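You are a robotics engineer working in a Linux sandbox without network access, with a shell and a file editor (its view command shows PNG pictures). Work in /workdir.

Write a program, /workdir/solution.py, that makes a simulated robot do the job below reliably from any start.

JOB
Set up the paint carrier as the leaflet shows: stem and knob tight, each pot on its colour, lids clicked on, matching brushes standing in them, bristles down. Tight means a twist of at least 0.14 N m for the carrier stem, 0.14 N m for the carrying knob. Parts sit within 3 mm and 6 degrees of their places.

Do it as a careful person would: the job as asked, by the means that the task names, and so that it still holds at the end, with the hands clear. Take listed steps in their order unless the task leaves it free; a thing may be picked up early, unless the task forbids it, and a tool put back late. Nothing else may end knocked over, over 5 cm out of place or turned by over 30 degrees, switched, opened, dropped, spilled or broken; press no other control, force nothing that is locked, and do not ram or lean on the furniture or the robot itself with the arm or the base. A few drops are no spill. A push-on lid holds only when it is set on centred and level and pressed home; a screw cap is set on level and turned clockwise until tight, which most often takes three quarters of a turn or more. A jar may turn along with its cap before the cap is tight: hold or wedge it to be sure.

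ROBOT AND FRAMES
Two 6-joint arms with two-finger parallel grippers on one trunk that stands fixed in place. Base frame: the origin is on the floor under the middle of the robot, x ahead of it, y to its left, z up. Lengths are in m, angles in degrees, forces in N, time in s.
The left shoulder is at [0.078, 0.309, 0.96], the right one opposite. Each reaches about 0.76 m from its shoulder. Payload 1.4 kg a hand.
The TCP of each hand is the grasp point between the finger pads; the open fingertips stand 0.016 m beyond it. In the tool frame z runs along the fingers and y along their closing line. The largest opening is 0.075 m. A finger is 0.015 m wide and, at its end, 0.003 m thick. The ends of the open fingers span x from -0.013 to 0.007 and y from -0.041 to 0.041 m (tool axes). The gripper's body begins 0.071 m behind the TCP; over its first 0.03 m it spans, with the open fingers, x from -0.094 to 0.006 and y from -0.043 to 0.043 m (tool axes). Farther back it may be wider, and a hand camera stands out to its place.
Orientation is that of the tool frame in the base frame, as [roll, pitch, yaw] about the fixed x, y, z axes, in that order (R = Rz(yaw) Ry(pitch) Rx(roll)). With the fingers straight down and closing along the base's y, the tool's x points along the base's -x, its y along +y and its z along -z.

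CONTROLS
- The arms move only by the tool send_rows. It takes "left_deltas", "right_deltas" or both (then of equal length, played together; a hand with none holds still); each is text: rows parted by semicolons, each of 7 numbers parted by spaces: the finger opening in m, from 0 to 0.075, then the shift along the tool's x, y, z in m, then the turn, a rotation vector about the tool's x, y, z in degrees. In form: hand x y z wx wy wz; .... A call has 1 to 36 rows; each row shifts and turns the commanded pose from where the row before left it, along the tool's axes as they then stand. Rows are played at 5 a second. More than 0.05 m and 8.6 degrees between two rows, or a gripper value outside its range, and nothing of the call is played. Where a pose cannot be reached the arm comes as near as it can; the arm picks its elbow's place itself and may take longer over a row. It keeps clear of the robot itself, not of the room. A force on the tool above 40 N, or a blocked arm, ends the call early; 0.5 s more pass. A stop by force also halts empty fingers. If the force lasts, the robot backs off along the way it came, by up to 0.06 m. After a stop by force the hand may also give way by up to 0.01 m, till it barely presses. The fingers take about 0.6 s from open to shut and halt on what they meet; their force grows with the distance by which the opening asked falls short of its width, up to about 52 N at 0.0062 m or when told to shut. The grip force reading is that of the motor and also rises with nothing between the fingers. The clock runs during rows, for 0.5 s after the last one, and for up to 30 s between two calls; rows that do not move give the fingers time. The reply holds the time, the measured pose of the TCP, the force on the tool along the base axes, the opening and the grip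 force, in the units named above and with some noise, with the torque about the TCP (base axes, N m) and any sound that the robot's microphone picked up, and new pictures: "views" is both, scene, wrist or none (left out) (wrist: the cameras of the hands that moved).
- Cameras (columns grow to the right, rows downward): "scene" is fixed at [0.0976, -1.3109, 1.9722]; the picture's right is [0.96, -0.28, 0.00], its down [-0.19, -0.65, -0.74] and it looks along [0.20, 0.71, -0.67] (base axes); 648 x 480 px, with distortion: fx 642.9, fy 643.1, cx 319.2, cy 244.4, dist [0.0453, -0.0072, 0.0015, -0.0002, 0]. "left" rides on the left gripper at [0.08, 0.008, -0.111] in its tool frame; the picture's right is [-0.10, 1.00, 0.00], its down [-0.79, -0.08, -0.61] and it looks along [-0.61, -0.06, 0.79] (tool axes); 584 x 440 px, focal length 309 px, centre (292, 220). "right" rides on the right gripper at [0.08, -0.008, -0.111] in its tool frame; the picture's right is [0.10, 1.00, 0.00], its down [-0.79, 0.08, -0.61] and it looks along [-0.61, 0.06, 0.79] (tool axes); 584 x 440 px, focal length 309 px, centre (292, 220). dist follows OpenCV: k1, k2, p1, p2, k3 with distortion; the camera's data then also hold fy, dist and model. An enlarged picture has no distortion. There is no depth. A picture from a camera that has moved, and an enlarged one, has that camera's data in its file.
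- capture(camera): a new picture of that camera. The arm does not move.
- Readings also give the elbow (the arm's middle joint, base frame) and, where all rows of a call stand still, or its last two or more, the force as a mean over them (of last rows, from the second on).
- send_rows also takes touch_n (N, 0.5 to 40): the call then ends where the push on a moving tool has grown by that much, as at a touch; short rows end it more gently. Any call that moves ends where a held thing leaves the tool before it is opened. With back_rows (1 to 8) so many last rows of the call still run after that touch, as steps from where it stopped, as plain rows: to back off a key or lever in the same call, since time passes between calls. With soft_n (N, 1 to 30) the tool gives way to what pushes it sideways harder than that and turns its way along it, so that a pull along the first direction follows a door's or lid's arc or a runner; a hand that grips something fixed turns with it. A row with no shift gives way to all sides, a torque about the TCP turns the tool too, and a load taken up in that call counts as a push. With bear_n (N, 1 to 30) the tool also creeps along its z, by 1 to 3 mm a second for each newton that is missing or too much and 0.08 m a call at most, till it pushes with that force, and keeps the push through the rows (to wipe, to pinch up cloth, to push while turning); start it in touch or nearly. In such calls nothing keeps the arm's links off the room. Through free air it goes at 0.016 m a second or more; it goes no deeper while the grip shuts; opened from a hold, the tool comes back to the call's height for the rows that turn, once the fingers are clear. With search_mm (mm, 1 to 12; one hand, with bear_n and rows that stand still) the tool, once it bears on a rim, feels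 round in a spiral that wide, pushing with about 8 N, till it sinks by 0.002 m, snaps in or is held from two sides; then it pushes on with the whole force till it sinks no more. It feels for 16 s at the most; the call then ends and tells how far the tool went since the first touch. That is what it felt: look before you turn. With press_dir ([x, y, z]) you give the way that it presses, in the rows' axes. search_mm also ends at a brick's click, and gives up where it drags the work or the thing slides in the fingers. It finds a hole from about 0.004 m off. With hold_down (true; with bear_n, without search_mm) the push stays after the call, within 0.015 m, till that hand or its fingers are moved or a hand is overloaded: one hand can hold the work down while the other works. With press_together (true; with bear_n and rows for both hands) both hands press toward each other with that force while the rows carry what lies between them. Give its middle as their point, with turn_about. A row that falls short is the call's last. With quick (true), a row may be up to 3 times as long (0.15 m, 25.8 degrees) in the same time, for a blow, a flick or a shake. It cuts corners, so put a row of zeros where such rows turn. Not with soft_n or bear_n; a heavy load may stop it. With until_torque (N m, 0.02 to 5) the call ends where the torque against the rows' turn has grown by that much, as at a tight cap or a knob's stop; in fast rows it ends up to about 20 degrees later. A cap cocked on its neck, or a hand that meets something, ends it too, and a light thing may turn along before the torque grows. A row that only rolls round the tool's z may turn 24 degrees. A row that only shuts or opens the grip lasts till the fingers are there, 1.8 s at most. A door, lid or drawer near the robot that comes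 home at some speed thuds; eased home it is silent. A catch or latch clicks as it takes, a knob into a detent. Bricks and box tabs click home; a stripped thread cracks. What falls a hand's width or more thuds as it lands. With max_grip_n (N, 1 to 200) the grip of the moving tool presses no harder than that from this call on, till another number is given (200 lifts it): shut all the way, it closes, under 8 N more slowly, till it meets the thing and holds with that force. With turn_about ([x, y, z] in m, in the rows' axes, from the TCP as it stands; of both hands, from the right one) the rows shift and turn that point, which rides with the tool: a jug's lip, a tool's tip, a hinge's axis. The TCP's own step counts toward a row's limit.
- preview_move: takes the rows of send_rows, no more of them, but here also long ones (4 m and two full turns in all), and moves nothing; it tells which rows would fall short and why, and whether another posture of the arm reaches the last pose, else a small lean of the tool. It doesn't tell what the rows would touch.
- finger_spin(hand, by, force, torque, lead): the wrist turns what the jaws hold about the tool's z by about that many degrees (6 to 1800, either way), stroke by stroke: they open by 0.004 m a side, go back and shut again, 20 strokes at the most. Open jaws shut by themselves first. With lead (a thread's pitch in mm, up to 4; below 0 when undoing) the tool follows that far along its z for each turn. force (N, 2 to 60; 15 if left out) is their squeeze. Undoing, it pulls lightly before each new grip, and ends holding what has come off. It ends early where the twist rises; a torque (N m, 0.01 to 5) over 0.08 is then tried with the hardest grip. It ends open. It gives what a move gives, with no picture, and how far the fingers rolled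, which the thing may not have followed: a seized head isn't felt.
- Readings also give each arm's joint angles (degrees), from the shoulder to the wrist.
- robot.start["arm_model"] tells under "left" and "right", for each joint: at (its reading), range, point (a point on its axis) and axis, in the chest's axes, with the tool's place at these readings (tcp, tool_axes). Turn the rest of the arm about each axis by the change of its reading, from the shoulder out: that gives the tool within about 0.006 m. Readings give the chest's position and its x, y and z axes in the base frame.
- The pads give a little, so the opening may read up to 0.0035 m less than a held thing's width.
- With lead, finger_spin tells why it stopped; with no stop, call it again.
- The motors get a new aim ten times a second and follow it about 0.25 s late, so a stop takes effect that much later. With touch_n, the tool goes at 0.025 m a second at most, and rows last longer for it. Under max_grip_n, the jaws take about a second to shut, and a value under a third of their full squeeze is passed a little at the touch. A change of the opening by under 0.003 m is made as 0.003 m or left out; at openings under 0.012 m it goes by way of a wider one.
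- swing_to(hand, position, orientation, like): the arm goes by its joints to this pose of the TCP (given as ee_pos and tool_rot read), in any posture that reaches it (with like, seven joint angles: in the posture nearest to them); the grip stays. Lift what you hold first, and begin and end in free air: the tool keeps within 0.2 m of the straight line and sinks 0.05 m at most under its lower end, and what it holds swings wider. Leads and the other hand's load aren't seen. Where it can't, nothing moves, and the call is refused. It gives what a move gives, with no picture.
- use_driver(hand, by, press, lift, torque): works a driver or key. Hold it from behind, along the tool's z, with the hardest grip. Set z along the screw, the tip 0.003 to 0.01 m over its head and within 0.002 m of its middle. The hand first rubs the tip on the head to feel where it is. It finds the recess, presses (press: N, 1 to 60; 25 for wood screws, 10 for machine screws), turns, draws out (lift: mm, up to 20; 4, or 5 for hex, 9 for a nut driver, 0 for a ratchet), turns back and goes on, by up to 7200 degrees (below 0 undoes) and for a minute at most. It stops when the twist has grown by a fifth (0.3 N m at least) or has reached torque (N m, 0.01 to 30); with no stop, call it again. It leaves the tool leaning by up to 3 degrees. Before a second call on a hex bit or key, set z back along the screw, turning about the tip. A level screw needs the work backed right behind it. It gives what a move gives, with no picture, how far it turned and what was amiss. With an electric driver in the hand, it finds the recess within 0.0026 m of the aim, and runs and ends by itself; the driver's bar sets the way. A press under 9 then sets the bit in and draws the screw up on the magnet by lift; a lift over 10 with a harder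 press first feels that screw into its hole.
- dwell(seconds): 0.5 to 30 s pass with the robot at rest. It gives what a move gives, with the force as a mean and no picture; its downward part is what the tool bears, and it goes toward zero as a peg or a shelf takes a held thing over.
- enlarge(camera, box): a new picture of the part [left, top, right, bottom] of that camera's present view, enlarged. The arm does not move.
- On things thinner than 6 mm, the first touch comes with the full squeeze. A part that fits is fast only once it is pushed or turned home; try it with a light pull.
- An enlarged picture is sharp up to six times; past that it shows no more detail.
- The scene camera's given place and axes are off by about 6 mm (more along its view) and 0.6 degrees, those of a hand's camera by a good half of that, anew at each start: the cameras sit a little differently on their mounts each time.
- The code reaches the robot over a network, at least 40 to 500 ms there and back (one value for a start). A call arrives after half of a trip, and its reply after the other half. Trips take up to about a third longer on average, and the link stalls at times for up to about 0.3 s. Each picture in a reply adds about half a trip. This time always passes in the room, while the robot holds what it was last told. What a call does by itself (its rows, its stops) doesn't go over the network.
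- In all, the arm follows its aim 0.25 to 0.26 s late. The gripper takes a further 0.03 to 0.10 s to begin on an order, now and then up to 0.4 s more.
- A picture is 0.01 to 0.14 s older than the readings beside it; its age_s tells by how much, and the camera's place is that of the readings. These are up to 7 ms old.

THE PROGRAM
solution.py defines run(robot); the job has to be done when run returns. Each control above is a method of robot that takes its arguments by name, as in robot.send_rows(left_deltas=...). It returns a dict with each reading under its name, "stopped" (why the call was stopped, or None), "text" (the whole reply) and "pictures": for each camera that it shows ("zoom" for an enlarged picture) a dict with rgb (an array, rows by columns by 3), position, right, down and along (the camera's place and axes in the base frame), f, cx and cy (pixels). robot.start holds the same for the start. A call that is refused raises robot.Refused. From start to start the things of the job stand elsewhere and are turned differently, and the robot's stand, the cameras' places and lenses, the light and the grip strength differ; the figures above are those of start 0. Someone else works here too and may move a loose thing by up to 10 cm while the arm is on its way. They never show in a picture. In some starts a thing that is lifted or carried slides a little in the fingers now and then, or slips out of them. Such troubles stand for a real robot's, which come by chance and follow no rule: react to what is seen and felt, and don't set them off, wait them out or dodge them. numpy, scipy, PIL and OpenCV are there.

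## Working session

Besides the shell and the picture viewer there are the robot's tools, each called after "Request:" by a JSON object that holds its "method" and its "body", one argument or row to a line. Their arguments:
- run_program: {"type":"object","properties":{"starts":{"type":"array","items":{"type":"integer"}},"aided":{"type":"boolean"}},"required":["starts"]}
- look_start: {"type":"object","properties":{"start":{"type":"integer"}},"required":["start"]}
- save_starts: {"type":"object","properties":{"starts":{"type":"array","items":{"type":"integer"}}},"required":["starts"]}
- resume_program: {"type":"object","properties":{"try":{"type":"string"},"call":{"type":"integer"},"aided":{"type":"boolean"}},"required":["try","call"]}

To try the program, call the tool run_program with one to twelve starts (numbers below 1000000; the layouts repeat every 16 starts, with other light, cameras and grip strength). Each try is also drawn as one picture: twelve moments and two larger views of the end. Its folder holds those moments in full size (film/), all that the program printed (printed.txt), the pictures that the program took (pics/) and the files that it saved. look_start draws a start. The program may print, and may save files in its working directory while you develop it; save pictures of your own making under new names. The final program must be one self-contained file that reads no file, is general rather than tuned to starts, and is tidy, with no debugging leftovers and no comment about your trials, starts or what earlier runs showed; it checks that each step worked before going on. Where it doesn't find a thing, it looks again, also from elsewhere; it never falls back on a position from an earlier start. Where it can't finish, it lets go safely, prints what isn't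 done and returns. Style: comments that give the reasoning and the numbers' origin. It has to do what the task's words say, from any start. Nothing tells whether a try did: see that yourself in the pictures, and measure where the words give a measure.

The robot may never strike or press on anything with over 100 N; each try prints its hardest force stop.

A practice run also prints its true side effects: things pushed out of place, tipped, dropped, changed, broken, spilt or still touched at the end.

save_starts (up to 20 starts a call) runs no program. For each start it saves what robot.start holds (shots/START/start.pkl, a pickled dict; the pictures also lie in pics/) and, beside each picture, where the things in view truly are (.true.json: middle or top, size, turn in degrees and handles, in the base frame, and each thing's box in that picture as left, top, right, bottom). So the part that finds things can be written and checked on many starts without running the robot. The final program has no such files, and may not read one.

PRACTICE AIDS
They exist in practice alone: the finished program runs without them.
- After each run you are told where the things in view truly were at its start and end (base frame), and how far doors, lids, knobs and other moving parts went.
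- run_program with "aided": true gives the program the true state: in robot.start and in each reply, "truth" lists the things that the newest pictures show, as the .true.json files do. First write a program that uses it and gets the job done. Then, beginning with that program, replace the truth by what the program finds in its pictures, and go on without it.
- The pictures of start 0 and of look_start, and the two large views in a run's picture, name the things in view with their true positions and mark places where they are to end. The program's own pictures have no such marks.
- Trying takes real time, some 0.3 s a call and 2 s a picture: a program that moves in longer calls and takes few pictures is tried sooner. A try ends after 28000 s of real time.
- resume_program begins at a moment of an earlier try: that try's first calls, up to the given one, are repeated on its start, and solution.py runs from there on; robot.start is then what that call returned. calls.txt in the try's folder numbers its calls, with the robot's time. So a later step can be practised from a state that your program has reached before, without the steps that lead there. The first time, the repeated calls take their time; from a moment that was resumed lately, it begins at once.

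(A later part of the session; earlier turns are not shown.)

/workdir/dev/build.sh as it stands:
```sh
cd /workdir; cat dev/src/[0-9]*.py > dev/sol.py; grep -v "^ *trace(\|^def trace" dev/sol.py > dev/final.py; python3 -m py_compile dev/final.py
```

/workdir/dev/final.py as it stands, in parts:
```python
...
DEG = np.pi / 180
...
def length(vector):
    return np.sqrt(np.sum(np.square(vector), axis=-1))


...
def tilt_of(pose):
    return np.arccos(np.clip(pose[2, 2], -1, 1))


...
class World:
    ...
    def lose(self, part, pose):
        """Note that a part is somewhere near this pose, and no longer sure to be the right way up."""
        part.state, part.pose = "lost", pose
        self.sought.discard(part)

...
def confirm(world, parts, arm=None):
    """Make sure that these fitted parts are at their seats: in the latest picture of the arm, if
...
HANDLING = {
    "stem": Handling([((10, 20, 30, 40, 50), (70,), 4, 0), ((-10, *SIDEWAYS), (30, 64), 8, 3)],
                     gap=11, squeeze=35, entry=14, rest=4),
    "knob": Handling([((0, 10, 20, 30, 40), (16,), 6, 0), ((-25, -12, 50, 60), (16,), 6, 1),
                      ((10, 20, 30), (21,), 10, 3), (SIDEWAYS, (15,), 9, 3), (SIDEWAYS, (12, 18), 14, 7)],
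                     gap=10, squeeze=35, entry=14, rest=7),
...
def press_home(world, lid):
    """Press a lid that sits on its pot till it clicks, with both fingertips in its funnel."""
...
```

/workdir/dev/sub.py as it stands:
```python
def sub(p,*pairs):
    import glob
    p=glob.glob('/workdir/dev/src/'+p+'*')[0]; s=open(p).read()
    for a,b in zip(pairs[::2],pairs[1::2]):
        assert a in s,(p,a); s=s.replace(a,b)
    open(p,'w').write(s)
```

Request:
{"method": "run_program", "body": {
  "starts": [279,254,1000,1005,1010,1019]
}}

```text
start 279: the program ran to its end; ended at 2146 s after 985 calls; force stops 0; side effects: none; picture: runs/055_start279/film.png
truly, at the start (base frame, m): carrier base middle [0.516, -0.099, 0.761], turned 21.0 degrees; red pot middle [0.587, 0.318, 0.771], turned 61.0 degrees; red stubby brush middle [0.577, -0.362, 0.756], turned -94.0 degrees; yellow pot middle [0.487, 0.124, 0.771], turned -90.0 degrees; yellow stubby brush middle [0.571, -0.457, 0.756], turned -94.0 degrees; green pot middle [0.544, 0.213, 0.771], turned 104.0 degrees; green stubby brush middle [0.581, -0.314, 0.756], turned -94.0 degrees; blue pot middle [0.488, 0.296, 0.771], turned -90.0 degrees; blue stubby brush middle [0.574, -0.409, 0.756], turned -94.0 degrees; purple pot middle [0.703, 0.178, 0.767], turned 111.0 degrees; purple stubby brush middle [0.567, -0.505, 0.756], turned -94.0 degrees; funnel lid middle [0.383, 0.296, 0.752], turned 90.0 degrees; funnel lid middle [0.382, 0.21, 0.752], turned 90.0 degrees; funnel lid middle [0.382, 0.124, 0.752], turned 90.0 degrees; funnel lid middle [0.419, -0.312, 0.752], turned 86.0 degrees; funnel lid middle [0.463, -0.419, 0.752], turned 87.0 degrees
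truly, at the end (base frame, m): carrier base middle [0.508, -0.09, 0.761], turned -78.0 degrees; red pot middle [0.442, -0.104, 0.779], turned 79.0 degrees; red stubby brush middle [0.442, -0.104, 0.824], turned 144.0 degrees; yellow pot middle [0.502, -0.158, 0.779], turned -77.0 degrees; yellow stubby brush middle [0.502, -0.157, 0.824], turned 144.0 degrees; green pot middle [0.57, -0.117, 0.779], turned -105.0 degrees; green stubby brush middle [0.571, -0.118, 0.824], turned 173.0 degrees; blue pot middle [0.553, -0.039, 0.779], turned 138.0 degrees; blue stubby brush middle [0.553, -0.04, 0.824], turned 15.0 degrees; purple pot middle [0.475, -0.031, 0.779], turned 32.0 degrees; purple stubby brush middle [0.475, -0.031, 0.824], turned 4.0 degrees; funnel lid middle [0.57, -0.117, 0.801], turned -133.0 degrees; funnel lid middle [0.502, -0.158, 0.801], turned -145.0 degrees; funnel lid middle [0.442, -0.104, 0.801], turned 38.0 degrees; funnel lid middle [0.553, -0.039, 0.801], turned -38.0 degrees; funnel lid middle [0.475, -0.031, 0.801], turned -103.0 degrees
Setback: the green pot is not seen where it was
The carrier is set up.
{}

start 254: the program ran to its end; ended at 1478 s after 887 calls; force stops 0; side effects: none; picture: runs/055_start254/film.png
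truly, at the start (base frame, m): carrier base middle [0.367, -0.168, 0.761], turned -77.0 degrees; red pot middle [0.482, 0.241, 0.771], turned 39.0 degrees; red stubby brush middle [0.466, -0.406, 0.756], turned -91.0 degrees; yellow pot middle [0.378, 0.045, 0.771], turned -87.0 degrees; yellow stubby brush middle [0.465, -0.502, 0.756], turned -91.0 degrees; green pot middle [0.478, 0.047, 0.771], turned 45.0 degrees; green stubby brush middle [0.466, -0.358, 0.756], turned -91.0 degrees; blue pot middle [0.368, 0.217, 0.771], turned -87.0 degrees; blue stubby brush middle [0.465, -0.454, 0.756], turned -91.0 degrees; purple pot middle [0.616, 0.191, 0.767], turned -95.0 degrees; purple stubby brush middle [0.464, -0.55, 0.756], turned -91.0 degrees; funnel lid middle [0.263, 0.211, 0.752], turned 93.0 degrees; funnel lid middle [0.268, 0.125, 0.752], turned 93.0 degrees; funnel lid middle [0.273, 0.039, 0.752], turned 93.0 degrees; funnel lid middle [0.305, -0.367, 0.752], turned 89.0 degrees; funnel lid middle [0.277, -0.447, 0.752], turned -1.0 degrees
truly, at the end (base frame, m): carrier base middle [0.363, -0.168, 0.761], turned -136.0 degrees; red pot middle [0.317, -0.119, 0.779], turned 0.0 degrees; red stubby brush middle [0.317, -0.118, 0.824], turned 34.0 degrees; yellow pot middle [0.301, -0.198, 0.779], turned 94.0 degrees; yellow stubby brush middle [0.301, -0.197, 0.824], turned -176.0 degrees; green pot middle [0.372, -0.235, 0.779], turned 31.0 degrees; green stubby brush middle [0.372, -0.235, 0.824], turned -176.0 degrees; blue pot middle [0.43, -0.181, 0.779], turned 115.0 degrees; blue stubby brush middle [0.43, -0.181, 0.824], turned -178.0 degrees; purple pot middle [0.396, -0.108, 0.779], turned 157.0 degrees; purple stubby brush middle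 [0.396, -0.107, 0.824], turned 44.0 degrees; funnel lid middle [0.317, -0.119, 0.801], turned 104.0 degrees; funnel lid middle [0.396, -0.108, 0.801], turned 51.0 degrees; funnel lid middle [0.372, -0.235, 0.801], turned -13.0 degrees; funnel lid middle [0.43, -0.181, 0.801], turned 130.0 degrees; funnel lid middle [0.301, -0.198, 0.801], turned -7.0 degrees
The carrier is set up.
{}

start 1000: the program ran to its end; ended at 2762 s after 1387 calls; force stops 0; side effects: none; picture: runs/055_start1000/film.png
truly, at the start (base frame, m): carrier base middle [0.271, -0.015, 0.761], turned 16.0 degrees; red pot middle [0.422, 0.41, 0.771], turned -86.0 degrees; red stubby brush middle [0.401, -0.262, 0.756], turned -90.0 degrees; yellow pot middle [0.329, 0.232, 0.771], turned -86.0 degrees; yellow stubby brush middle [0.401, -0.358, 0.756], turned -90.0 degrees; green pot middle [0.571, 0.265, 0.767], turned -136.0 degrees; green stubby brush middle [0.401, -0.214, 0.756], turned -90.0 degrees; blue pot middle [0.317, 0.403, 0.771], turned -86.0 degrees; blue stubby brush middle [0.401, -0.31, 0.756], turned -90.0 degrees; purple pot middle [0.553, 0.359, 0.767], turned 120.0 degrees; purple stubby brush middle [0.401, -0.406, 0.756], turned -90.0 degrees; funnel lid middle [0.213, 0.397, 0.752], turned 94.0 degrees; funnel lid middle [0.218, 0.311, 0.752], turned 94.0 degrees; funnel lid middle [0.24, -0.224, 0.752], turned 90.0 degrees; funnel lid middle [0.23, -0.305, 0.752], turned 167.0 degrees; carrier stem middle [0.323, 0.318, 0.793], turned 94.0 degrees
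truly, at the end (base frame, m): carrier base middle [0.27, -0.02, 0.761], turned -122.0 degrees; red pot middle [0.212, 0.016, 0.779], turned 86.0 degrees; red stubby brush middle [0.212, 0.016, 0.824], turned 9.0 degrees; yellow pot middle [0.218, -0.064, 0.779], turned 98.0 degrees; yellow stubby brush middle [0.218, -0.063, 0.824], turned 54.0 degrees; green pot middle [0.295, -0.083, 0.779], turned 138.0 degrees; green stubby brush middle [0.294, -0.083, 0.824], turned -152.0 degrees; blue pot middle [0.338, -0.015, 0.779], turned -158.0 degrees; blue stubby brush middle [0.338, -0.016, 0.824], turned -150.0 degrees; purple pot middle [0.286, 0.046, 0.779], turned 164.0 degrees; purple stubby brush middle [0.287, 0.047, 0.824], turned 19.0 degrees; funnel lid middle [0.218, -0.064, 0.801], turned -77.0 degrees; funnel lid middle [0.212, 0.016, 0.801], turned -175.0 degrees; funnel lid middle [0.286, 0.046, 0.801], turned -149.0 degrees; funnel lid middle [0.338, -0.015, 0.801], turned 87.0 degrees; funnel lid middle [0.295, -0.083, 0.801], turned 112.0 degrees
Setback: the yellow brush is not seen standing straight in its pot
Setback: the yellow brush is not seen where it was
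Setback: the yellow brush is not seen where it was
Setback: the right hand has no room or reach for this grip on the lid
Setback: the right hand has no room or reach for this grip on the lid
Setback: the yellow brush is not seen where it was
Setback: the yellow brush is not seen where it was
Setback: the right hand has no room or reach for this grip on the lid
Setback: the yellow brush is not seen where it was
Setback: the right hand has no room or reach for this grip on the lid
Setback: the yellow brush is not seen where it was
Setback: the yellow brush is not seen where it was
Setback: the right hand has no room or reach for this grip on the lid
Setback: the yellow brush is not seen where it was
Not done: yellow brush
{'right': np.float64(1.288659793814433), 'left': np.float64(1.358695652173913)}

start 1005: the program ran to its end; ended at 1798 s after 883 calls; force stops 0; side effects: none; picture: runs/055_start1005/film.png
truly, at the start (base frame, m): carrier base middle [0.398, -0.038, 0.761], turned -94.0 degrees; red pot middle [0.591, 0.38, 0.767], turned 136.0 degrees; red stubby brush middle [0.462, -0.264, 0.756], turned -87.0 degrees; yellow pot middle [0.375, 0.216, 0.771], turned -89.0 degrees; yellow stubby brush middle [0.466, -0.36, 0.756], turned -87.0 degrees; green pot middle [0.488, 0.303, 0.771], turned 46.0 degrees; green stubby brush middle [0.459, -0.216, 0.756], turned -87.0 degrees; blue pot middle [0.371, 0.388, 0.771], turned -89.0 degrees; blue stubby brush middle [0.464, -0.312, 0.756], turned -87.0 degrees; purple pot middle [0.48, 0.218, 0.771], turned -89.0 degrees; purple stubby brush middle [0.469, -0.408, 0.756], turned -87.0 degrees; funnel lid middle [0.266, 0.385, 0.752], turned 91.0 degrees; funnel lid middle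 [0.268, 0.299, 0.752], turned 91.0 degrees; funnel lid middle [0.27, 0.213, 0.752], turned 91.0 degrees; funnel lid middle [0.299, -0.234, 0.752], turned 93.0 degrees; funnel lid middle [0.272, -0.315, 0.752], turned -150.0 degrees
truly, at the end (base frame, m): carrier base middle [0.396, -0.038, 0.761], turned 87.0 degrees; red pot middle [0.463, -0.042, 0.779], turned -53.0 degrees; red stubby brush middle [0.462, -0.042, 0.824], turned -163.0 degrees; yellow pot middle [0.421, 0.025, 0.779], turned 37.0 degrees; yellow stubby brush middle [0.421, 0.025, 0.824], turned -3.0 degrees; green pot middle [0.343, 0.004, 0.779], turned 15.0 degrees; green stubby brush middle [0.344, 0.004, 0.824], turned -14.0 degrees; blue pot middle [0.339, -0.075, 0.779], turned 84.0 degrees; blue stubby brush middle [0.338, -0.074, 0.824], turned 138.0 degrees; purple pot middle [0.413, -0.104, 0.779], turned 153.0 degrees; purple stubby brush middle [0.414, -0.104, 0.824], turned 138.0 degrees; funnel lid middle [0.343, 0.004, 0.801], turned 153.0 degrees; funnel lid middle [0.421, 0.025, 0.801], turned 31.0 degrees; funnel lid middle [0.463, -0.042, 0.801], turned 104.0 degrees; funnel lid middle [0.413, -0.104, 0.801], turned 32.0 degrees; funnel lid middle [0.339, -0.075, 0.801], turned 91.0 degrees
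Setback: the green pot is not seen where it was
The carrier is set up.
{'right': np.float64(1.4204545454545454), 'left': np.float64(1.4534883720930232)}

start 1010: the program ran to its end; ended at 1593 s after 985 calls; force stops 0; side effects: none; picture: runs/055_start1010/film.png
truly, at the start (base frame, m): carrier base middle [0.471, -0.07, 0.761], turned -83.0 degrees; red pot middle [0.545, 0.326, 0.771], turned -90.0 degrees; red stubby brush middle [0.509, -0.311, 0.756], turned -87.0 degrees; yellow pot middle [0.44, 0.154, 0.771], turned -90.0 degrees; yellow stubby brush middle [0.515, -0.407, 0.756], turned -87.0 degrees; green pot middle [0.645, 0.169, 0.767], turned -123.0 degrees; green stubby brush middle [0.506, -0.263, 0.756], turned -87.0 degrees; blue pot middle [0.44, 0.326, 0.771], turned -90.0 degrees; blue stubby brush middle [0.512, -0.359, 0.756], turned -87.0 degrees; purple pot middle [0.661, 0.259, 0.767], turned 161.0 degrees; purple stubby brush middle [0.518, -0.455, 0.756], turned -87.0 degrees; funnel lid middle [0.335, 0.326, 0.752], turned 90.0 degrees; funnel lid middle [0.335, 0.24, 0.752], turned 90.0 degrees; funnel lid middle [0.335, 0.154, 0.752], turned 90.0 degrees; funnel lid middle [0.346, -0.282, 0.752], turned 93.0 degrees; funnel lid middle [0.351, -0.368, 0.752], turned 93.0 degrees
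truly, at the end (base frame, m): carrier base middle [0.466, -0.07, 0.761], turned 78.0 degrees; red pot middle [0.533, -0.085, 0.779], turned 75.0 degrees; red stubby brush middle [0.534, -0.085, 0.824], turned -172.0 degrees; yellow pot middle [0.501, -0.011, 0.779], turned 88.0 degrees; yellow stubby brush middle [0.501, -0.011, 0.824], turned 19.0 degrees; green pot middle [0.42, -0.02, 0.779], turned -32.0 degrees; green stubby brush middle [0.42, -0.02, 0.824], turned 7.0 degrees; blue pot middle [0.404, -0.097, 0.779], turned -45.0 degrees; blue stubby brush middle [0.405, -0.097, 0.824], turned 149.0 degrees; purple pot middle [0.473, -0.138, 0.779], turned -90.0 degrees; purple stubby brush middle [0.473, -0.138, 0.824], turned 149.0 degrees; funnel lid middle [0.473, -0.138, 0.801], turned -179.0 degrees; funnel lid middle [0.404, -0.097, 0.801], turned 29.0 degrees; funnel lid middle [0.533, -0.085, 0.801], turned -147.0 degrees; funnel lid middle [0.501, -0.011, 0.801], turned -32.0 degrees; funnel lid middle [0.42, -0.02, 0.801], turned -82.0 degrees
Setback: the lid is not seen between the fingers
The carrier is set up.
{'right': np.float64(1.2690355329949239), 'left': np.float64(1.5432098765432098)}

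start 1019: the program ran to its end; ended at 4894 s after 2242 calls; force stops 0; side effects: none; picture: runs/055_start1019/film.png
truly, at the start (base frame, m): carrier base middle [0.498, -0.008, 0.761], turned -105.0 degrees; red pot middle [0.558, 0.402, 0.771], turned 105.0 degrees; red stubby brush middle [0.554, -0.254, 0.756], turned -88.0 degrees; yellow pot middle [0.493, 0.231, 0.771], turned -89.0 degrees; yellow stubby brush middle [0.557, -0.35, 0.756], turned -88.0 degrees; green pot middle [0.562, 0.286, 0.771], turned -159.0 degrees; green stubby brush middle [0.552, -0.207, 0.756], turned -88.0 degrees; blue pot middle [0.489, 0.403, 0.771], turned -89.0 degrees; blue stubby brush middle [0.555, -0.302, 0.756], turned -88.0 degrees; purple pot middle [0.566, 0.21, 0.771], turned 14.0 degrees; purple stubby brush middle [0.559, -0.398, 0.756], turned -88.0 degrees; funnel lid middle [0.384, 0.4, 0.752], turned 91.0 degrees; funnel lid middle [0.386, 0.314, 0.752], turned 91.0 degrees; funnel lid middle [0.388, 0.228, 0.752], turned 91.0 degrees; funnel lid middle [0.391, -0.222, 0.752], turned 92.0 degrees; funnel lid middle [0.394, -0.308, 0.752], turned 92.0 degrees
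truly, at the end (base frame, m): carrier base middle [0.499, 0.011, 0.761], turned 73.0 degrees; red pot middle [0.565, -0.008, 0.779], turned -100.0 degrees; red stubby brush middle [0.565, -0.008, 0.824], turned -125.0 degrees; yellow pot middle [0.538, 0.068, 0.779], turned 127.0 degrees; yellow stubby brush middle [0.538, 0.068, 0.824], turned 5.0 degrees; green pot middle [0.458, 0.066, 0.779], turned 149.0 degrees; green stubby brush middle [0.457, 0.066, 0.824], turned -6.0 degrees; blue pot middle [0.435, -0.011, 0.779], turned -116.0 degrees; blue stubby brush middle [0.435, -0.011, 0.824], turned 95.0 degrees; purple pot middle [0.501, -0.057, 0.779], turned -73.0 degrees; purple stubby brush middle [0.501, -0.057, 0.824], turned -114.0 degrees; funnel lid middle [0.538, 0.068, 0.801], turned -45.0 degrees; funnel lid middle [0.458, 0.066, 0.801], turned 38.0 degrees; funnel lid middle [0.565, -0.008, 0.801], turned -93.0 degrees; funnel lid middle [0.501, -0.057, 0.801], turned 120.0 degrees; funnel lid middle [0.435, -0.011, 0.801], turned 120.0 degrees
Setback: the lid is not seen between the fingers
Setback: not seen in place: lid
Setback: the lid is nowhere to be seen
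Setback: the lid is not seen where it was
Setback: the lid is nowhere to be seen
Setback: the lid is not seen where it was
Setback: the lid is nowhere to be seen
v/devlib.py", line 107, in attempt
    if not ok and open('notes.txt').read().count('nowhere')>2: raise RuntimeError('dev: three failed searches')
                                                               ^^^^^^^^^^^^^^^^^^^^^^^^^^^^^^^^^^^^^^^^^^^^^^^^
RuntimeError: dev: three failed searches

{'right': np.float64(1.358695652173913), 'left': np.float64(1.5923566878980893)}
```

```bash
cd /workdir; cp dev/good_053.py solution.py
```

```text
(no output)
```

```bash
cd /workdir; cat dev/src/65_check.py; grep -h "END real" runs/055_*/notes.txt; grep -n -m1 -B14 -A3 "not seen standing" runs/055_start1000/notes.txt | cut -c1-170; echo; grep -n -m1 -B14 -A3 "not seen in place" runs/055_start1019/notes.txt | cut -c1-170; cat dev/relook.py | head -40
```

```text
def in_place(world, part, pose):
    """Whether a part at this pose is down on its seat within the 3 mm and 6 degrees of the job,
    less a degree for doubt; a brush's tip is 3 mm off at 5 degrees already, and the round knob hardly
    shows its tilt.  Its mate centres a part and keeps it from sitting lower, so in those directions
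    the limits only have to cover a picture's error in depth."""
    found = inverse(world.seat_of(part)) @ pose
    offset = part.middle(found) - part.height / 2 * UP
    rest = 0.0 if part.fast else HANDLING[part.kind].rest
    return (length(offset[:2]) < 0.01 and -0.012 < offset[2] < rest + 0.003
            and tilt_of(found) < {"knob": 25, "brush": 4}.get(part.kind, 5) * DEG)


def gauge(arm, part):
    """Measure a fitted part against the base in the arm's latest picture.  True if it is in place."""
    world, camera = arm.world, arm.camera()
    guess = inverse(camera) @ world.pose_of(part)
    outline = world.outline(arm, [(part, np.eye(4))])
    points, _, _, shown = outline.points(arm.latest[0], guess)
    if len(points) < 20 or shown < 0.2:
        return False
    # Its mate holds each part on the axis; only a brush has room to lean.
    spread = level_spread(0.7 * MM, 3 * MM, 1 * DEG, (3 if part.kind == "brush" else 0.7) * DEG)
    match = outline.fit(arm.latest, guess, into_axes(camera, spread))
    if match is None or match.support < 0.55:
        trace("gauge", str(part), "unseen", match and match.support)
        return False
    found = inverse(world.base.pose) @ camera @ match.pose
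    trace("gauge", str(part), (place_of(found) - place_of(part.seat())) / MM, "%.1f" % (tilt_of(found) / DEG), "%.2f" % match.support)
    if not in_place(world, part, camera @ match.pose):
        return False
    if not part.fast:
        part.pose = raised(part.seat(), np.clip(found[2, 3] - part.seat()[2, 3], 0, HANDLING[part.kind].rest))
    return True


def confirm(world, parts, arm=None):
    """Make sure that these fitted parts are at their seats: in the latest picture of the arm, if
    one is given, else from several sides.  A part that is not counts as lost."""
    doubtful = [part for part in parts if arm is None or not gauge(arm, part)]
    for attempt, viewer in itertools.product(range(3), world.arms):
        if doubtful and world.base in look_at(viewer, world.base.middle(world.base.pose) + 0.04 * UP, attempt):
            doubtful = [part for part in doubtful if not gauge(viewer, part)]
    for part in doubtful:
        world.lose(part, world.pose_of(part))
    if doubtful:
        raise Setback("not seen in place: " + ", ".join(map(str, doubtful)))


def inspect(world):
    """The last check.  The lids hide the pots, and vouch for them.  One picture does not show
    a lean toward the camera, so the brushes are measured from several sides at once, and a
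    doubtful one once more from close by."""
    confirm(world, [world.stem, world.knob] + world.lids)
    views = sightings_of(world, world.brushes, place_of(world.base.pose) + 0.1 * UP, WELL_CIRCLE + 0.02)
    for brush, sightings in zip(world.brushes, views):
        _, votes, pose = cross_check(sightings, brush, world.pose_of(brush), 0.004)
        trace("inspect", str(brush), votes, (brush.middle(pose) - brush.middle(world.pose_of(brush))) / MM, "%.1f" % (tilt_of(pose) / DEG))
        if votes < 2 or not in_place(world, brush, pose):
            examine(world, brush, brush.middle(pose))
        if brush.state == "loose" and (tilt_of(brush.pose) > 10 * DEG or brush.searches):
            # If it leans this far, or again, a knock may have wedged its pot askew in the well.
            press_home(world, next(lid for lid in world.lids if lid.well == brush.well))
        if brush.state != "fitted":
            world.lose(brush, brush.pose)
            raise Setback(f"the {brush} is not seen standing straight in its pot")
    world.inspected = True
[1387 2762s] END real 2852
[883 1798s] END real 1681
[985 1593s] END real 1530
[2242 4894s] END real 4810
[887 1478s] END real 1431
[985 2146s] END real 2003
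588-[940 1712s] look 940 left 0.15 seen 1 base   
589-[940 1712s] gauge stem [0.12 0.06 0.67] 0.2 0.93
590-[940 1712s] gauge lid [-1.02 -0.39 -1.61] 0.2 1.00
591-[945 1724s] look 944 right 0.31 seen 1 base   
592-[949 1730s] look 948 right 0.34 seen 1 base   
593-[953 1740s] look 952 right 0.35 seen 1 base   
594-[957 1748s] look 956 right 0.38 seen 1 base   
595-[957 1748s] inspect red brush 4 [ 0.4   2.15 -0.12] 0.1
596-[957 1748s] inspect yellow brush 4 [-0.96 -0.03  3.24] 1.0
597-[961 1754s] look 960 right 0.36 seen 1 base  ('lost', ['yellow brush']) 
598-[965 1760s] look 964 right 0.33 seen 1 base  ('lost', ['yellow brush']) 
599-[969 1768s] look 968 right 0.31 seen 1 base  ('lost', ['yellow brush']) 
600-[973 1776s] look 972 right 0.34 seen 1 base  ('lost', ['yellow brush']) 
601-[973 1776s] examine yellow brush [ 0.22 -0.07  0.09] (array([219.4 , -66.74,  87.86]), array([ 0.  , -0.01,  1.  ]))
602:[973 1776s] SETBACK the yellow brush is not seen standing straight in its pot
603-[975 1786s] look 975 right 0.16 seen 1 base  ('lost', ['yellow brush']) 
604-[977 1792s] look 977 right 0.21 seen 1 base  ('lost', ['yellow brush']) 
605-[979 1798s] look 979 right 0.17 seen 1 base  ('lost', ['yellow brush']) 

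607-[1003 1621s] gauge blue brush [-0.45  1.07  1.7 ] 0.5 0.82
608-[1006 1630s] look 1006 right 0.21 seen 1 base   
609-[1006 1630s] gauge knob [ 0.3  -0.59 -0.1 ] 0.3 0.97
610-[1006 1630s] gauge lid [ 0.71 -1.36 -3.27] 0.2 1.00
611-[1006 1630s] gauge lid [-0.02 -0.18  1.26] 0.2 0.78
612-[1006 1630s] gauge lid [ 1.57 -0.35 -2.02] 0.5 0.95
613-[1006 1630s] gauge lid [ 0.9  -1.32 -1.78] 0.6 0.95
614-[1009 1640s] look 1009 left 0.17 seen 1 base   
615-[1009 1640s] gauge lid unseen 0.5384615384615384
616-[1012 1651s] look 1012 right 0.17 seen 1 base   
617-[1015 1662s] look 1015 left 0.16 seen 1 base   
618-[1015 1662s] gauge stem [ 0.13 -0.38  0.38] 0.2 1.00
619-[1018 1673s] look 1018 right 0.20 seen 1 base   
620-[1021 1683s] look 1021 left 0.21 seen 1 base   
621:[1021 1683s] SETBACK not seen in place: lid
622-[1023 1687s] look 1023 left 0.20 seen 1 base  ('lost', ['lid']) 
623-[1028 1705s] look 1027 right 0.26 seen 1 base  ('lost', ['lid']) 
624-[1032 1710s] look 1031 right 0.29 seen 1 base  ('lost', ['lid']) 
# usage: relook.py RUN n1 n2 ... : repeats the looks at these call numbers and draws them
import sys; sys.path.insert(0,'/workdir/dev')
from devlib import *
Arm.still_shot=lambda s: s.robot.capture(camera=s.side)['pictures'][s.side]
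class Fake:
    def __init__(s,p): s.p=p
    def capture(s,camera): return {'pictures':s.p}
def setup(run,n):
    W=load(run+'/w/%04d.pkl'%n); p=shots(run,n); a=[a for a in W.arms if a.side in p][0]
    a.robot=Fake(p); pics=a.pictures()
    if os.path.exists(run+'/p/%04d.pkl'%(n+1)) and 'zoom' in (z:=shots(run,n+1)): pics.append(Picture(z['zoom'],np.median(a.casts,axis=0)*np.percentile(p[a.side]['rgb'][...,1],75),inverse(a.mount()),a.opening))
    a.latest=pics
    return W,a,pics
def find(run): return run if '/' in run else glob.glob('/workdir/runs/%s'%(run.replace(':','_start')+('' if ':' in run else '_*')))[0]
if __name__=='__main__':
    ims=[]
    for arg in sys.argv[1:]:
        if ':' in arg or '/' in arg: run=find(arg); continue
        n=int(arg.rstrip('zblr')); W,a,pics=setup(run,n)
        seen=W.observe(a,pics); print(n,[str(p) for p in seen],'miss',[str(p) for p in W.parts if p.misses])
        if 'r' in arg: W.parts=[]
        for pic in (pics if 'b' in arg else pics[-1:] if 'z' in arg else pics[:1]):
            im=draw(W,a,pic)
            if 'l' in arg: im=np.uint8([(0,0,220),(0,200,230),(0,150,0),(220,0,0),(160,0,120),(0,120,255),(100,150,190),(255,255,255),(230,190,150),(40,40,40)])[pic.label]
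            c=np.zeros((440,584,3),np.uint8); k=min(440/im.shape[0],584/im.shape[1],1); im=cv2.resize(im,None,fx=k,fy=k); c[:im.shape[0],:im.shape[1]]=im; cv2.putText(c,arg,(5,18),0,.6,(0,0,255),2); ims.append(c)
    while len(ims)%3 and len(ims)>3: ims.append(ims[0]*0)
    cv2.imwrite('/workdir/dev/m.png',np.vstack([np.hstack(ims[i:i+3]) for i in range(0,len(ims),3)]))
```

```bash
cd /workdir; cat dev/src/90_plan.py
```

```text
# ======================================================================================
# Deciding what to do next.  Costs are in the units of awkwardness().
# ======================================================================================

# Each extra handling is another chance of a slip, so it has to save this much awkwardness.
TURN_COST, RELAY_COST = 3.0, 5.0
Move = collections.namedtuple("Move", "cost part arm grip well turn relay", defaults=(None, 0.0, None))


def costs_at(world, part, pose, at_seat=False):
    """The cost of holding the part at a pose, by arm and by grip."""
    return np.array([Options(arm, part, pose, at_seat=at_seat).cost + HANDLING[part.kind].costs / 2
                     for arm in world.arms])


def staleness(world, part):
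    """Each try makes that grip and its like dearer, so a failed move is not simply repeated."""
    leans = HANDLING[part.kind].leans
    costs = np.zeros((len(world.arms), len(leans)))
    for arm, grip in part.tried:
        costs[world.arms.index(arm)] += 1 + 2 * np.exp(-np.square((leans - leans[grip]) / (15 * DEG)))
    return costs


def seat_costs(world, part, wells, angle):
    """The cost of setting such a part in, by well, arm and grip, with the carrier turned by angle."""
    before = world.base.pose
    world.base.pose = before @ turn("z", -angle)
    costs = [costs_at(world, part, world.base.pose @ part.seat(well), at_seat=True) for well in wells]
    world.base.pose = before
    return np.array(costs) + (TURN_COST + angle / np.pi if angle else 0.0)


def cheapest(world, part, costs, **details):
    arm, grip = np.unravel_index(costs.argmin(), costs.shape)
    return Move(costs.min(), part, world.arms[arm], grip, **details)


def relays(world, part, picks, seats):
    """The moves to a free place, each with the cost of the whole way to the seat, which may lead
    by two more such places.  picks and seats are the costs at the two ends, by arm and grip."""
    places = free_places(world, part, part.pose)
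    holds = np.reshape([costs_at(world, part, place) for place in places], (-1, *seats.shape))
    onward = seats
    for _ in range(3):
        by_place = holds + RELAY_COST + (holds + onward).min(axis=(1, 2), keepdims=True)
        onward = np.minimum(seats, by_place.min(axis=0, initial=np.inf))
    return [cheapest(world, part, picks + costs, relay=place) for place, costs in zip(places, by_place)]


def clearings(world, part):
    """The moves that take the nearest loose neighbour well away from a part that it hems in."""
    gaps = {other: other.solids(other.pose)[0].distance(part.skin(part.pose)).min()
            for other in world.parts if other.state == "loose" and other not in (part, world.base)}
    neighbour = min(gaps, key=gaps.get, default=None)
    if neighbour is None or gaps[neighbour] > 0.04:
        return []
    picks = costs_at(world, neighbour, neighbour.pose) + staleness(world, neighbour)
    return [move for move in relays(world, neighbour, picks, np.zeros(picks.shape))
            if length(neighbour.middle(move.relay) - part.middle(part.pose)) > 0.13]


def next_move(world, parts):
    """The next move toward fitting these parts, which are of one kind: straight into a seat if
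    that is easy, else after a turn of the carrier, or by way of a free place on the table."""
    sample = parts[0]
    taken = [part.well for part in world.fitted() if part.kind == sample.kind]
    wells = [None] if sample in (world.stem, world.knob) else [well for well in PAINTS if well not in taken]
    # Far wells come first, while nothing stands in front of them.
    wells.sort(key=lambda well: -(world.base.pose @ sample.seat(well))[0, 3])
    picks = np.array([costs_at(world, part, part.pose) + staleness(world, part) for part in parts])
    mismatch = np.array([[np.inf if part.colour in PAINTS and part.colour != well else 0.0 for part in parts]
                         for well in wells])
    moves, all_seats = [], []
    for angle in np.arange(0, 360 if world.knob.fast else 1, 20) * DEG:
        all_seats.append(seat_costs(world, sample, wells, angle))
        costs = all_seats[-1][:, None] + picks + mismatch[..., None, None]
        # Any lid goes on any pot: share them out so that each arm keeps enough for its own side.
        for well, part in zip(*linear_sum_assignment(np.minimum(costs.min(axis=(2, 3)), 100))):
            moves.append(cheapest(world, parts[part], costs[well, part], well=wells[well], turn=angle))
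            if angle == 0 and moves[-1].cost < picks[part].min() + TURN_COST:
                return moves[-1]
    easiest = picks.min(axis=(1, 2)).argmin()
    if min(move.cost for move in moves) > picks[easiest].min() + RELAY_COST:
        seats = (np.min(all_seats, axis=0) + mismatch[:, easiest, None, None]).min(axis=0)
        moves += relays(world, parts[easiest], picks[easiest], seats)
    if not np.isfinite([move.cost for move in moves]).any():
        moves += clearings(world, parts[easiest])
    best = min(moves, key=lambda move: move.cost)
    if not np.isfinite(best.cost):
        for part in parts:
            part.misses += 1
        raise Setback(f"no grip takes the {sample} from where it lies to its place")
    return best


def advance(world):
    """Do the next thing that the leaflet asks for."""
    if not world.surveyed:
        return survey(world)
    if world.base.state == "lost" or world.base.misses:
        search(world, world.base)
    for arm in world.arms:
        if arm.holding is not None:
            return set_in(arm)
    for step in ([world.stem], [world.knob], world.pots, world.lids, world.brushes):
        for part in step:
            if part.state == "fitted" and not part.fast:
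                return (press_home if part.kind == "lid" else screw_down)(world, part)
        waiting = [part for part in step if part.state != "fitted"]
        if waiting:
            break
    else:
        return inspect(world)
    for part in waiting:
        if part.state == "lost" or part.misses > 1:
            return search(world, part)
    # What has fallen on the carrier is in the others' way.
    on_carrier = [part for part in waiting
                  if length((part.middle(part.pose) - place_of(world.base.pose))[:2]) < world.base.radius]
    move = next_move(world, on_carrier or waiting)
    trace("MOVE", "%.1f" % move.cost, str(move.part), move.arm.side, move.well, "lean", round(HANDLING[move.part.kind].leans[move.grip] / DEG), "turn", move.turn / DEG, None if move.relay is None else place_of(move.relay))
    if move.turn:
        return turn_carrier(world, move.turn)
    move.part.tried.append((move.arm, move.grip))
    pick_up(move.arm, move.part, HANDLING[move.part.kind].grips[move.grip])
    if move.relay is None:
        move.part.well = move.well
        set_in(move.arm)
    else:
        put_down(move.arm, move.relay)


def free_hand(arm):
    """After a setback: put down what the hand still has, or note its loss, and get clear."""
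    part = arm.holding
    if arm.grip == 0:
        arm.play(rest=5)
    if part is not None and arm.opening < min(2 * part.radius, part.height) / 2:
        arm.world.lose(part, raised(arm.load_pose(), -part.lowest(arm.load_pose())))
        arm.holding = None
    if arm.holding is not None:
        rise(arm, 0.06)
        put_down(arm, place_nearby(arm))
        if part not in arm.world.sought:
            arm.world.lose(part, part.pose)
    elif arm.grip == 0:
        arm.set_fingers(arm.opening + 0.014)
    rise(arm, OVER_THE_KIT - arm.tool()[2, 3])


def empty_hand(arm):
    """If no free place could be reached, lower the load till something bears it, and let go."""
    part = arm.holding
    if part is not None:
        below = shift(place_of(arm.load_pose()) * [1, 1, 0])
        any(lower(arm, below, 0.0, 0.0) for _ in range(10))
        let_go(arm)
        arm.world.lose(part, part.pose)
        rise(arm, OVER_THE_KIT)


def attempt(action, argument):
    """False if the action ends in a setback."""
    try:
        action(argument)
    except Setback as setback:
        print(f"Setback: {setback}")
        trace("SETBACK", setback)
        return False
    return True


def work(world):
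    """A part that is upside down takes seven steps, so the job is given up after twenty without a gain."""
    most_done, idle, stuck = 0, 0, 0
    while not world.inspected and idle < 20:
        going = attempt(advance, world) or all([attempt(free_hand, arm) for arm in world.arms])
        stuck = 0 if going else stuck + 1
        for arm in world.arms if stuck >= 3 else ():
            attempt(empty_hand, arm)
        done = [part for part in world.fitted() if part.fast]
        most_done, idle = max(len(done), most_done), 0 if len(done) > most_done else idle + 1
    for action, arm in itertools.product((empty_hand, park), world.arms):
        attempt(action, arm)
    undone = [str(part) for part in world.parts if part is not world.base and part not in done]
    print("The carrier is set up." if world.inspected else "Not done: " + (", ".join(undone) or "the last check"))


def run(robot):
    world = World()
    world.arms = [Arm(robot, side, world) for side in ("right", "left")]
    work(world)
```

```bash
cd /workdir; python dev/relook.py 055:1019 1006 1009 1012 1015 1018 1021; sed -n 622,650p runs/055_start1019/notes.txt | cut -c1-150; grep -n "^HANDLING" -B12 -A14 dev/src/*.py | cut -d- -f3- | cut -c1-160; grep -n "def viewpoints" -A22 dev/src/*.py | cut -d- -f3-
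```

```text
1006 ['base'] miss []
1009 ['base'] miss []
1012 ['base'] miss []
1015 ['base'] miss []
1018 ['base'] miss []
1021 ['base'] miss []
[1023 1687s] look 1023 left 0.20 seen 1 base  ('lost', ['lid']) 
[1028 1705s] look 1027 right 0.26 seen 1 base  ('lost', ['lid']) 
[1032 1710s] look 1031 right 0.29 seen 1 base  ('lost', ['lid']) 
[1036 1719s] look 1035 right 0.26 seen 1 base  ('lost', ['lid']) 
[1040 1727s] look 1039 right 0.24 seen 1 base  ('lost', ['lid']) 
[1040 1727s] examine lid [ 0.47 -0.17  0.01] None
[1043 1737s] look 1043 left 0.15 seen 1 base  ('lost', ['lid']) 
[1045 1744s] look 1045 left 0.15 seen 1 base  ('lost', ['lid']) 
[1047 1750s] look 1047 left 0.14 seen 1 base  ('lost', ['lid']) 
[1052 1764s] look 1051 right 0.28 seen 1 base  ('lost', ['lid']) 
[1056 1769s] look 1055 right 0.29 seen 1 base  ('lost', ['lid']) 
[1060 1777s] look 1059 right 0.28 seen 1 base  ('lost', ['lid']) 
[1064 1784s] look 1063 right 0.27 seen 1 base  ('lost', ['lid']) 
[1064 1784s] examine lid [ 0.48 -0.01  0.12] None
[1067 1801s] look 1067 left 0.15 seen 1 base  ('lost', ['lid']) 
[1069 1808s] look 1069 left 0.15 seen 1 base  ('lost', ['lid']) 
[1071 1818s] look 1071 left 0.16 seen 1 base  ('lost', ['lid']) 
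[1074 1832s] look 1074 right 0.17 seen 1 base  ('lost', ['lid']) 
[1079 1849s] look 1078 left 0.17 seen 0   ('lost', ['lid']) 
[1083 1854s] look 1082 left 0.35 seen 1 base  ('lost', ['lid']) 
[1087 1858s] look 1086 left 0.32 seen 1 base  ('lost', ['lid']) 
[1091 1866s] look 1090 left 0.26 seen 1 base  ('lost', ['lid']) 
[1091 1866s] examine lid [0.26 0.18 0.04] None
[1094 1880s] look 1094 right 0.16 seen 1 base  ('lost', ['lid']) 
[1099 1900s] look 1098 left 0.31 seen 1 base  ('lost', ['lid']) 
[1103 1906s] look 1102 left 0.14 seen 0   ('lost', ['lid']) 
[1107 1914s] look 1106 left 0.13 seen 0   ('lost', ['lid']) 
[1111 1921s] look 1110 left 0.16 seen 0   ('lost', ['lid']) 
[1111 1921s] examine lid [0.22 0.01 0.02] None
        self.leans, height, depth, self.costs = np.array([
            (lean * DEG, height * MM, depth * MM, cost)
            for leans, heights, depth, cost in grips for lean in leans for height in heights]).T
        self.grips = tool_pose(np.outer(height, UP), 0.0, self.leans) @ shift(-np.outer(depth, UP))
        self.gap, self.squeeze, self.entry, self.rest = gap * MM, squeeze, entry * MM, rest * MM


# An upright tool reaches only about 0.5 m, so grips lean forward.  A grip that leans by about 60
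# degrees serves a lying part as well as a standing one, which stands up the brushes.  Between -50
# and -20 degrees the camera would see a brush end-on.  The sideways grips are for fallen parts, and the
# knob's high grips keep the fingertips over a tray's rim.
SIDEWAYS = [way * lean for way in (1, -1) for lean in (38, 50, 62, 75, 90, 110, 130, 142, 165)]
dev/src/70_grips.py:29:HANDLING = {
    "stem": Handling([((10, 20, 30, 40, 50), (70,), 4, 0), ((-10, *SIDEWAYS), (30, 64), 8, 3)],
                     gap=11, squeeze=35, entry=14, rest=4),
    "knob": Handling([((0, 10, 20, 30, 40), (16,), 6, 0), ((-25, -12, 50, 60), (16,), 6, 1),
                      ((10, 20, 30), (21,), 10, 3), (SIDEWAYS, (15,), 9, 3), (SIDEWAYS, (12, 18), 14, 7)],
                     gap=10, squeeze=35, entry=14, rest=7),
    "pot": Handling([((15, 25, 35, 45), (38,), 4, 0), ((-15, 0, 55, 62), (38,), 4, 0.5),
                     (SIDEWAYS, (18, 36), 6, 3)], gap=7, squeeze=45, entry=16, rest=0),
    "lid": Handling([((0, 10, 20, 30, 40), (11,), 10, 0), ((-25, -12, 50), (11,), 10, 1),
                     (SIDEWAYS, (5, 11), 12, 3)], gap=6, squeeze=45, entry=13, rest=1.6),
    "brush": Handling([((-62, -55), (84,), 10, 0), ((-75, -65, -55, 45, 60, 75, 100, 125), (84, 105), 14, 4)],
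                      gap=7, squeeze=25, entry=50, rest=0),
}
ROUND_THE_AXIS = turn("z", np.arange(0, 360, 10) * DEG)

dev/src/50_paths.py:127:def viewpoints(arm, spot):
    """Tool poses that show a spot in the free upper part of the picture, the most natural
    first.  The fingertips stay over whatever has not been seen yet."""
    grid = np.array(list(itertools.product((0.24, 0.3, 0.37, 0.45), range(-75, 76, 25),
                                           range(-30, 46, 15), (-25, 0, 25))))
    distance, (yaw, lean, roll) = grid[:, 0], grid[:, 1:].T * DEG
    sight = unit(np.array([-0.33, 0.0, 0.94]))
    poses = (shift(spot) @ turn("z", heading(spot - shoulder(arm.sign)) + yaw) @ turn("x", roll)
             @ turn("y", np.pi - lean) @ shift(-distance[:, None] * sight - place_of(arm.mount())))
    order = np.argsort(4 * np.abs(distance - 0.3) + np.abs(yaw) + np.abs(lean) + 2 * np.abs(roll))
    poses = poses[order][joint_room(arm.joints_at(poses[order])) > 2 * JOINT_SPARE]
    if len(poses) == 0:
        return poses
    things, ground = Obstacles(arm).gaps(arm.joints_at(poses), NEARLY_SHUT, loaded=True)
    return poses[(things > 1.5 * SAFE_GAP) & (ground > OVER_THE_KIT)]
```

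View /workdir/dev/m.png

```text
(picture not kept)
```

```bash
cd /workdir; sed -n 60,172p dev/src/62_strays.py; grep -n "confirm(\|in_place(\|gauge(" dev/src/*.py
```

```text
                 @ shift(-part.height / 2 * UP))
        slid = [self.outline.slide(self.pictures[0], into @ pose, level_spread(size / 5)) for pose in poses]
        # The first and the last stand level, which is the likeliest.
        slid = slid[:1] + slid[-1:] + sorted(slid[1:-1], key=lambda item: -item[0])[:6]
        matches = [self.outline.fit(self.pictures, pose, doubt_about(part, pose, 0.007, 7 * DEG))
                   for agreement, pose in slid if agreement > 0.33]
        matches = sorted((match for match in matches if match and match.support > 0.6), key=self.evidence)
        return [self.camera @ match.pose for match in matches[-3:]]


def doubt_about(part, pose, distance, angle):
    """Covariance of a pose whose doubt is the same in all directions about the part's middle."""
    to_foot = lever(place_of(pose) - part.middle(pose))
    return to_foot @ level_spread(distance, distance, angle, angle) @ to_foot.T


def cross_check(sightings, part, pose, doubt):
    """Fit a pose to the sightings, twice round, each narrowing the doubt that the others left.
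    Gives the evidence for it, the number of sightings that bear it out, and the fitted pose."""
    spread = doubt_about(part, pose, doubt, doubt * DEG / MM)
    camera_doubt = level_spread(1.5 * MM, 1.5 * MM, 1 * DEG, 1 * DEG)
    matches = {}
    for sighting in 2 * sightings:
        camera = sighting.camera
        guess, own = inverse(camera) @ pose, into_axes(camera, spread)
        match = matches[sighting] = sighting.outline.fit(sighting.pictures, guess, own + camera_doubt)
        if match and match.support > 0.5:
            weight = match.information @ inverse(np.eye(6) + (own + camera_doubt) @ match.information)
            pose = camera @ nudge(guess, own @ np.linalg.solve(own + camera_doubt, difference(match.pose, guess)))
            spread = into_axes(inverse(camera), own - own @ weight @ own)
    return (sum(sighting.evidence(match) for sighting, match in matches.items() if match),
            sum(match.support > 0.7 and match.count > 20 for match in matches.values() if match), pose)


def locate(sightings, near=None):
    """The part's pose that these sightings bear out best, or None."""
    world, part = sightings[0].world, sightings[0].part
    likely = [part.pose] + [world.base.pose @ part.seat(well) for well in world.open_wells(part)]
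    found = [cross_check(sightings, part, pose, 0.005) for pose in likely if pose is not None]
    for first, sighting in enumerate(sightings):
        order = sightings[first:] + sightings[:first]
        spots = [spot for spot in sighting.spots() if near is None or length(spot - near) < 0.07]
        found += [cross_check(order, part, pose, 0.01) for spot in spots for pose in sighting.suspects(spot)]
    # No part has its middle inside another, but for a lid on a pot.
    others = world.others(part, world.pots if part.kind == "lid" else ())
    found = [(score, votes, pose) for score, votes, pose in found if score > 0 and votes >= min(2, len(sightings))
             and all(solid.distance(part.middle(pose)[None])[0] > 0.002 for solid in others)]
    if not found:
        return None
    best = max(found, key=lambda item: item[0])
    reverse = best[2] @ shift(part.height * UP) @ turn("x", np.pi)
    found = [best] + [cross_check(sightings, part, either, 0.004) for either in (best[2], reverse)]
    return max(found, key=lambda item: item[0])[2]


def sightings_of(world, parts, spot, radius):
    """Look closely at what lies within a radius of a spot, from four sides.  Gives a list of
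    sightings for each part."""
    arm, found = nearest_arm(world, spot), [[] for _ in parts]
    for attempt in range(4):
        if go_to_view(arm, spot, attempt):
            arm.play(rest=3)    # the soft arm swings on for about a second
            arm.look(spot + corners([-radius, -radius, 0], [radius, radius, 0]))
            for sightings, part in zip(found, parts):
                sightings.append(Sighting(arm, part))
    return found


def examine(world, part, spot):
    """Make out how the part lies near a spot.  False if it is not there."""
    world.lose(part, world.pose_of(part))
    sightings, = sightings_of(world, [part], spot, 0.015 + max(part.radius, part.height / 2))
    pose = locate(sightings, spot) if sightings else None
    trace("examine", str(part), spot, None if pose is None else (part.middle(pose) / MM, pose[:3, 2]))
    if pose is None:
        return False
    on_base = inverse(world.base.pose) @ pose
    part.well = min(world.open_wells(part), key=lambda well: length(place_of(part.seat(well) - on_base)))
    if in_place(world, part, pose):
        part.state, part.pose = "fitted", part.seat()
        part.fast |= HANDLING[part.kind].rest == 0
        return True
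    # A knob that leans by less than 25 degrees rolls back on its flat; the others show their tilt well.
    upright = tilt_of(pose) < (25 if part.kind == "knob" else 4) * DEG
    if upright:
        pose = shift(part.middle(pose) - part.height / 2 * UP)
    world.put(part, raised(pose, max(-part.lowest(pose), 0)),
              level_spread(0.003, 0.002, 3 * DEG, 0.0 if upright else 3 * DEG))
    world.ground_part(part)
    return True


def search(world, part):
    """Look for a part where it was last seen, round about there, then all over the table.
    Each search for it takes other viewpoints than the one before."""
    views, first = [], part.searches % 4
    part.searches += 1
    if part not in world.sought:
        part.state = "lost"
    if part.pose is not None:
        spot = part.middle(part.pose) * [1, 1, 0]
        views += [(nearest_arm(world, spot), spot, first + attempt) for attempt in range(3)]
        views += [(nearest_arm(world, spot), spot + offset, first) for offset in circle(0.12, 0, 4)]
    views += [(arm, spot, first) for arm in world.arms for spot in SWEEP * [1, arm.sign, 1]]
    for arm, spot, attempt in views:
        if not go_to_view(arm, spot, attempt):
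            continue
        if part in arm.look():
            return
        pose = None if part is world.base else locate([Sighting(arm, part)])
        if pose is not None and examine(world, part, part.middle(pose)):
            return
    raise Setback(f"the {part} is nowhere to be seen")
dev/src/62_strays.py:138:    if in_place(world, part, pose):
dev/src/65_check.py:3:def in_place(world, part, pose):
dev/src/65_check.py:15:def gauge(arm, part):
dev/src/65_check.py:31:    if not in_place(world, part, camera @ match.pose):
dev/src/65_check.py:38:def confirm(world, parts, arm=None):
dev/src/65_check.py:41:    doubtful = [part for part in parts if arm is None or not gauge(arm, part)]
dev/src/65_check.py:44:            doubtful = [part for part in doubtful if not gauge(viewer, part)]
dev/src/65_check.py:55:    confirm(world, [world.stem, world.knob] + world.lids)
dev/src/65_check.py:60:        if votes < 2 or not in_place(world, brush, pose):
dev/src/80_skills.py:202:    confirm(world, [part], arm)
dev/src/80_skills.py:244:    confirm(world, [lid], arm)
dev/src/85_screw.py:73:        gauge(self.arm, self.part)
dev/src/85_screw.py:105:    confirm(world, [part], swing.arm)
```

```bash
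cd /workdir; python - <<'EOF'
import sys; sys.path.insert(0,'dev')
from sub import sub
sub('65','''    the limits only have to cover a picture's error in depth."""
''','''    the limits only have to cover a picture's error in depth.  So it is with the height of an upright
    brush, which drops through the lid's hole by itself or else stands 0.04 m too high."""
''','''    rest = 0.0 if part.fast else HANDLING[part.kind].rest
    return (length(offset[:2]) < 0.01 and -0.012 < offset[2] < rest + 0.003
''','''    highest = 0.007 if part.kind == "brush" else 0.003 + (0.0 if part.fast else HANDLING[part.kind].rest)
    return (length(offset[:2]) < 0.01 and -0.012 < offset[2] < highest
''','''    """The last check.  The lids hide the pots, and vouch for them.  One picture does not show
    a lean toward the camera, so the brushes are measured from several sides at once, and a
    doubtful one once more from close by."""
    confirm(world, [world.stem, world.knob] + world.lids)
''','''    """The last check.  Each part was measured as it went in, and is half hidden by now; the knob
    vouches for the stem, and a brush that stands straight for its lid and pot.  One picture does
    not show a lean toward the camera, so the brushes are measured from several sides at once, and
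    a doubtful one once more from close by."""
    confirm(world, [world.knob])
''','''        if brush.state == "loose" and (tilt_of(brush.pose) > 10 * DEG or brush.searches):
            # If it leans this far, or again, a knock may have wedged its pot askew in the well.
            press_home(world, next(lid for lid in world.lids if lid.well == brush.well))
        if brush.state != "fitted":
            world.lose(brush, brush.pose)
''','''        if brush.state != "fitted":
            lid = next(lid for lid in world.lids if lid.well == brush.well)
            confirm(world, [lid])
            if brush.state == "loose" and (tilt_of(brush.pose) > 10 * DEG or brush.searches):
                # If it leans this far, or again, a knock may have wedged its pot askew in the well.
                press_home(world, lid)
            world.lose(brush, brush.pose)
''')
EOF
sh dev/build.sh; cp dev/final.py solution.py; grep -c "trace\|devlib" solution.py; awk 'length>120' solution.py | wc -l; grep -n "^def inspect" -A24 solution.py; grep -n "def lose" -A14 solution.py; grep -n "def open_wells" -A10 solution.py; python -m pyflakes solution.py 2>&1 | head
```

```text
0
0
1808:def inspect(world):
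1809-    """The last check.  Each part was measured as it went in, and is half hidden by now; the knob
1810-    vouches for the stem, and a brush that stands straight for its lid and pot.  One picture does
1811-    not show a lean toward the camera, so the brushes are measured from several sides at once, and
1812-    a doubtful one once more from close by."""
1813-    confirm(world, [world.knob])
1814-    views = sightings_of(world, world.brushes, place_of(world.base.pose) + 0.1 * UP, WELL_CIRCLE + 0.02)
1815-    for brush, sightings in zip(world.brushes, views):
1816-        _, votes, pose = cross_check(sightings, brush, world.pose_of(brush), 0.004)
1817-        if votes < 2 or not in_place(world, brush, pose):
1818-            examine(world, brush, brush.middle(pose))
1819-        if brush.state != "fitted":
1820-            lid = next(lid for lid in world.lids if lid.well == brush.well)
1821-            confirm(world, [lid])
1822-            if brush.state == "loose" and (tilt_of(brush.pose) > 10 * DEG or brush.searches):
1823-                # If it leans this far, or again, a knock may have wedged its pot askew in the well.
1824-                press_home(world, lid)
1825-            world.lose(brush, brush.pose)
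1826-            raise Setback(f"the {brush} is not seen standing straight in its pot")
1827-    world.inspected = True
1828-
1829-
1830-# ======================================================================================
1831-# Choosing grips.  The closing line always crosses the part's axis at a right angle, so a
1832-# grip is a lean and a height, and the hand may stand at any angle round the axis.
772:    def lose(self, part, pose):
773-        """Note that a part is somewhere near this pose, and no longer sure to be the right way up."""
774-        part.state, part.pose = "lost", pose
775-        self.sought.discard(part)
776-
777-    # ---- the filter ------------------------------------------------------------------
778-
779-    def begin_picture(self, arm):
780-        """Forget the last picture's leftover twist, and let the arm's model drift a little,
781-        as it fits only locally."""
782-        slot = self.slot[arm.side]
783-        fresh = slice(slot.start + LEFTOVER.start, slot.stop)
784-        self.spread[fresh, :] = self.spread[:, fresh] = 0.0
785-        self.errors[arm.side][LEFTOVER] = 0.0
786-        drift = np.zeros(len(ARM_MEAN))
750:    def open_wells(self, part):
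751-        """The wells to which this part may go.  The lids are all alike."""
752-        taken = [lid.well for lid in self.lids if lid.state == "fitted"]
753-        return [well for well in PAINTS if well not in taken] if part.kind == "lid" else [part.well]
754-
755-    def solids(self, without=(), frame=np.eye(4)):
756-        """All parts that are not in a hand.  A lost part counts where it was last seen."""
757-        return [solid for part in self.parts
758-                if part.pose is not None and part.state != "held" and part not in without
759-                for solid in part.solids(inverse(frame) @ self.pose_of(part))]
760-
python3.13: No module named pyflakes
```

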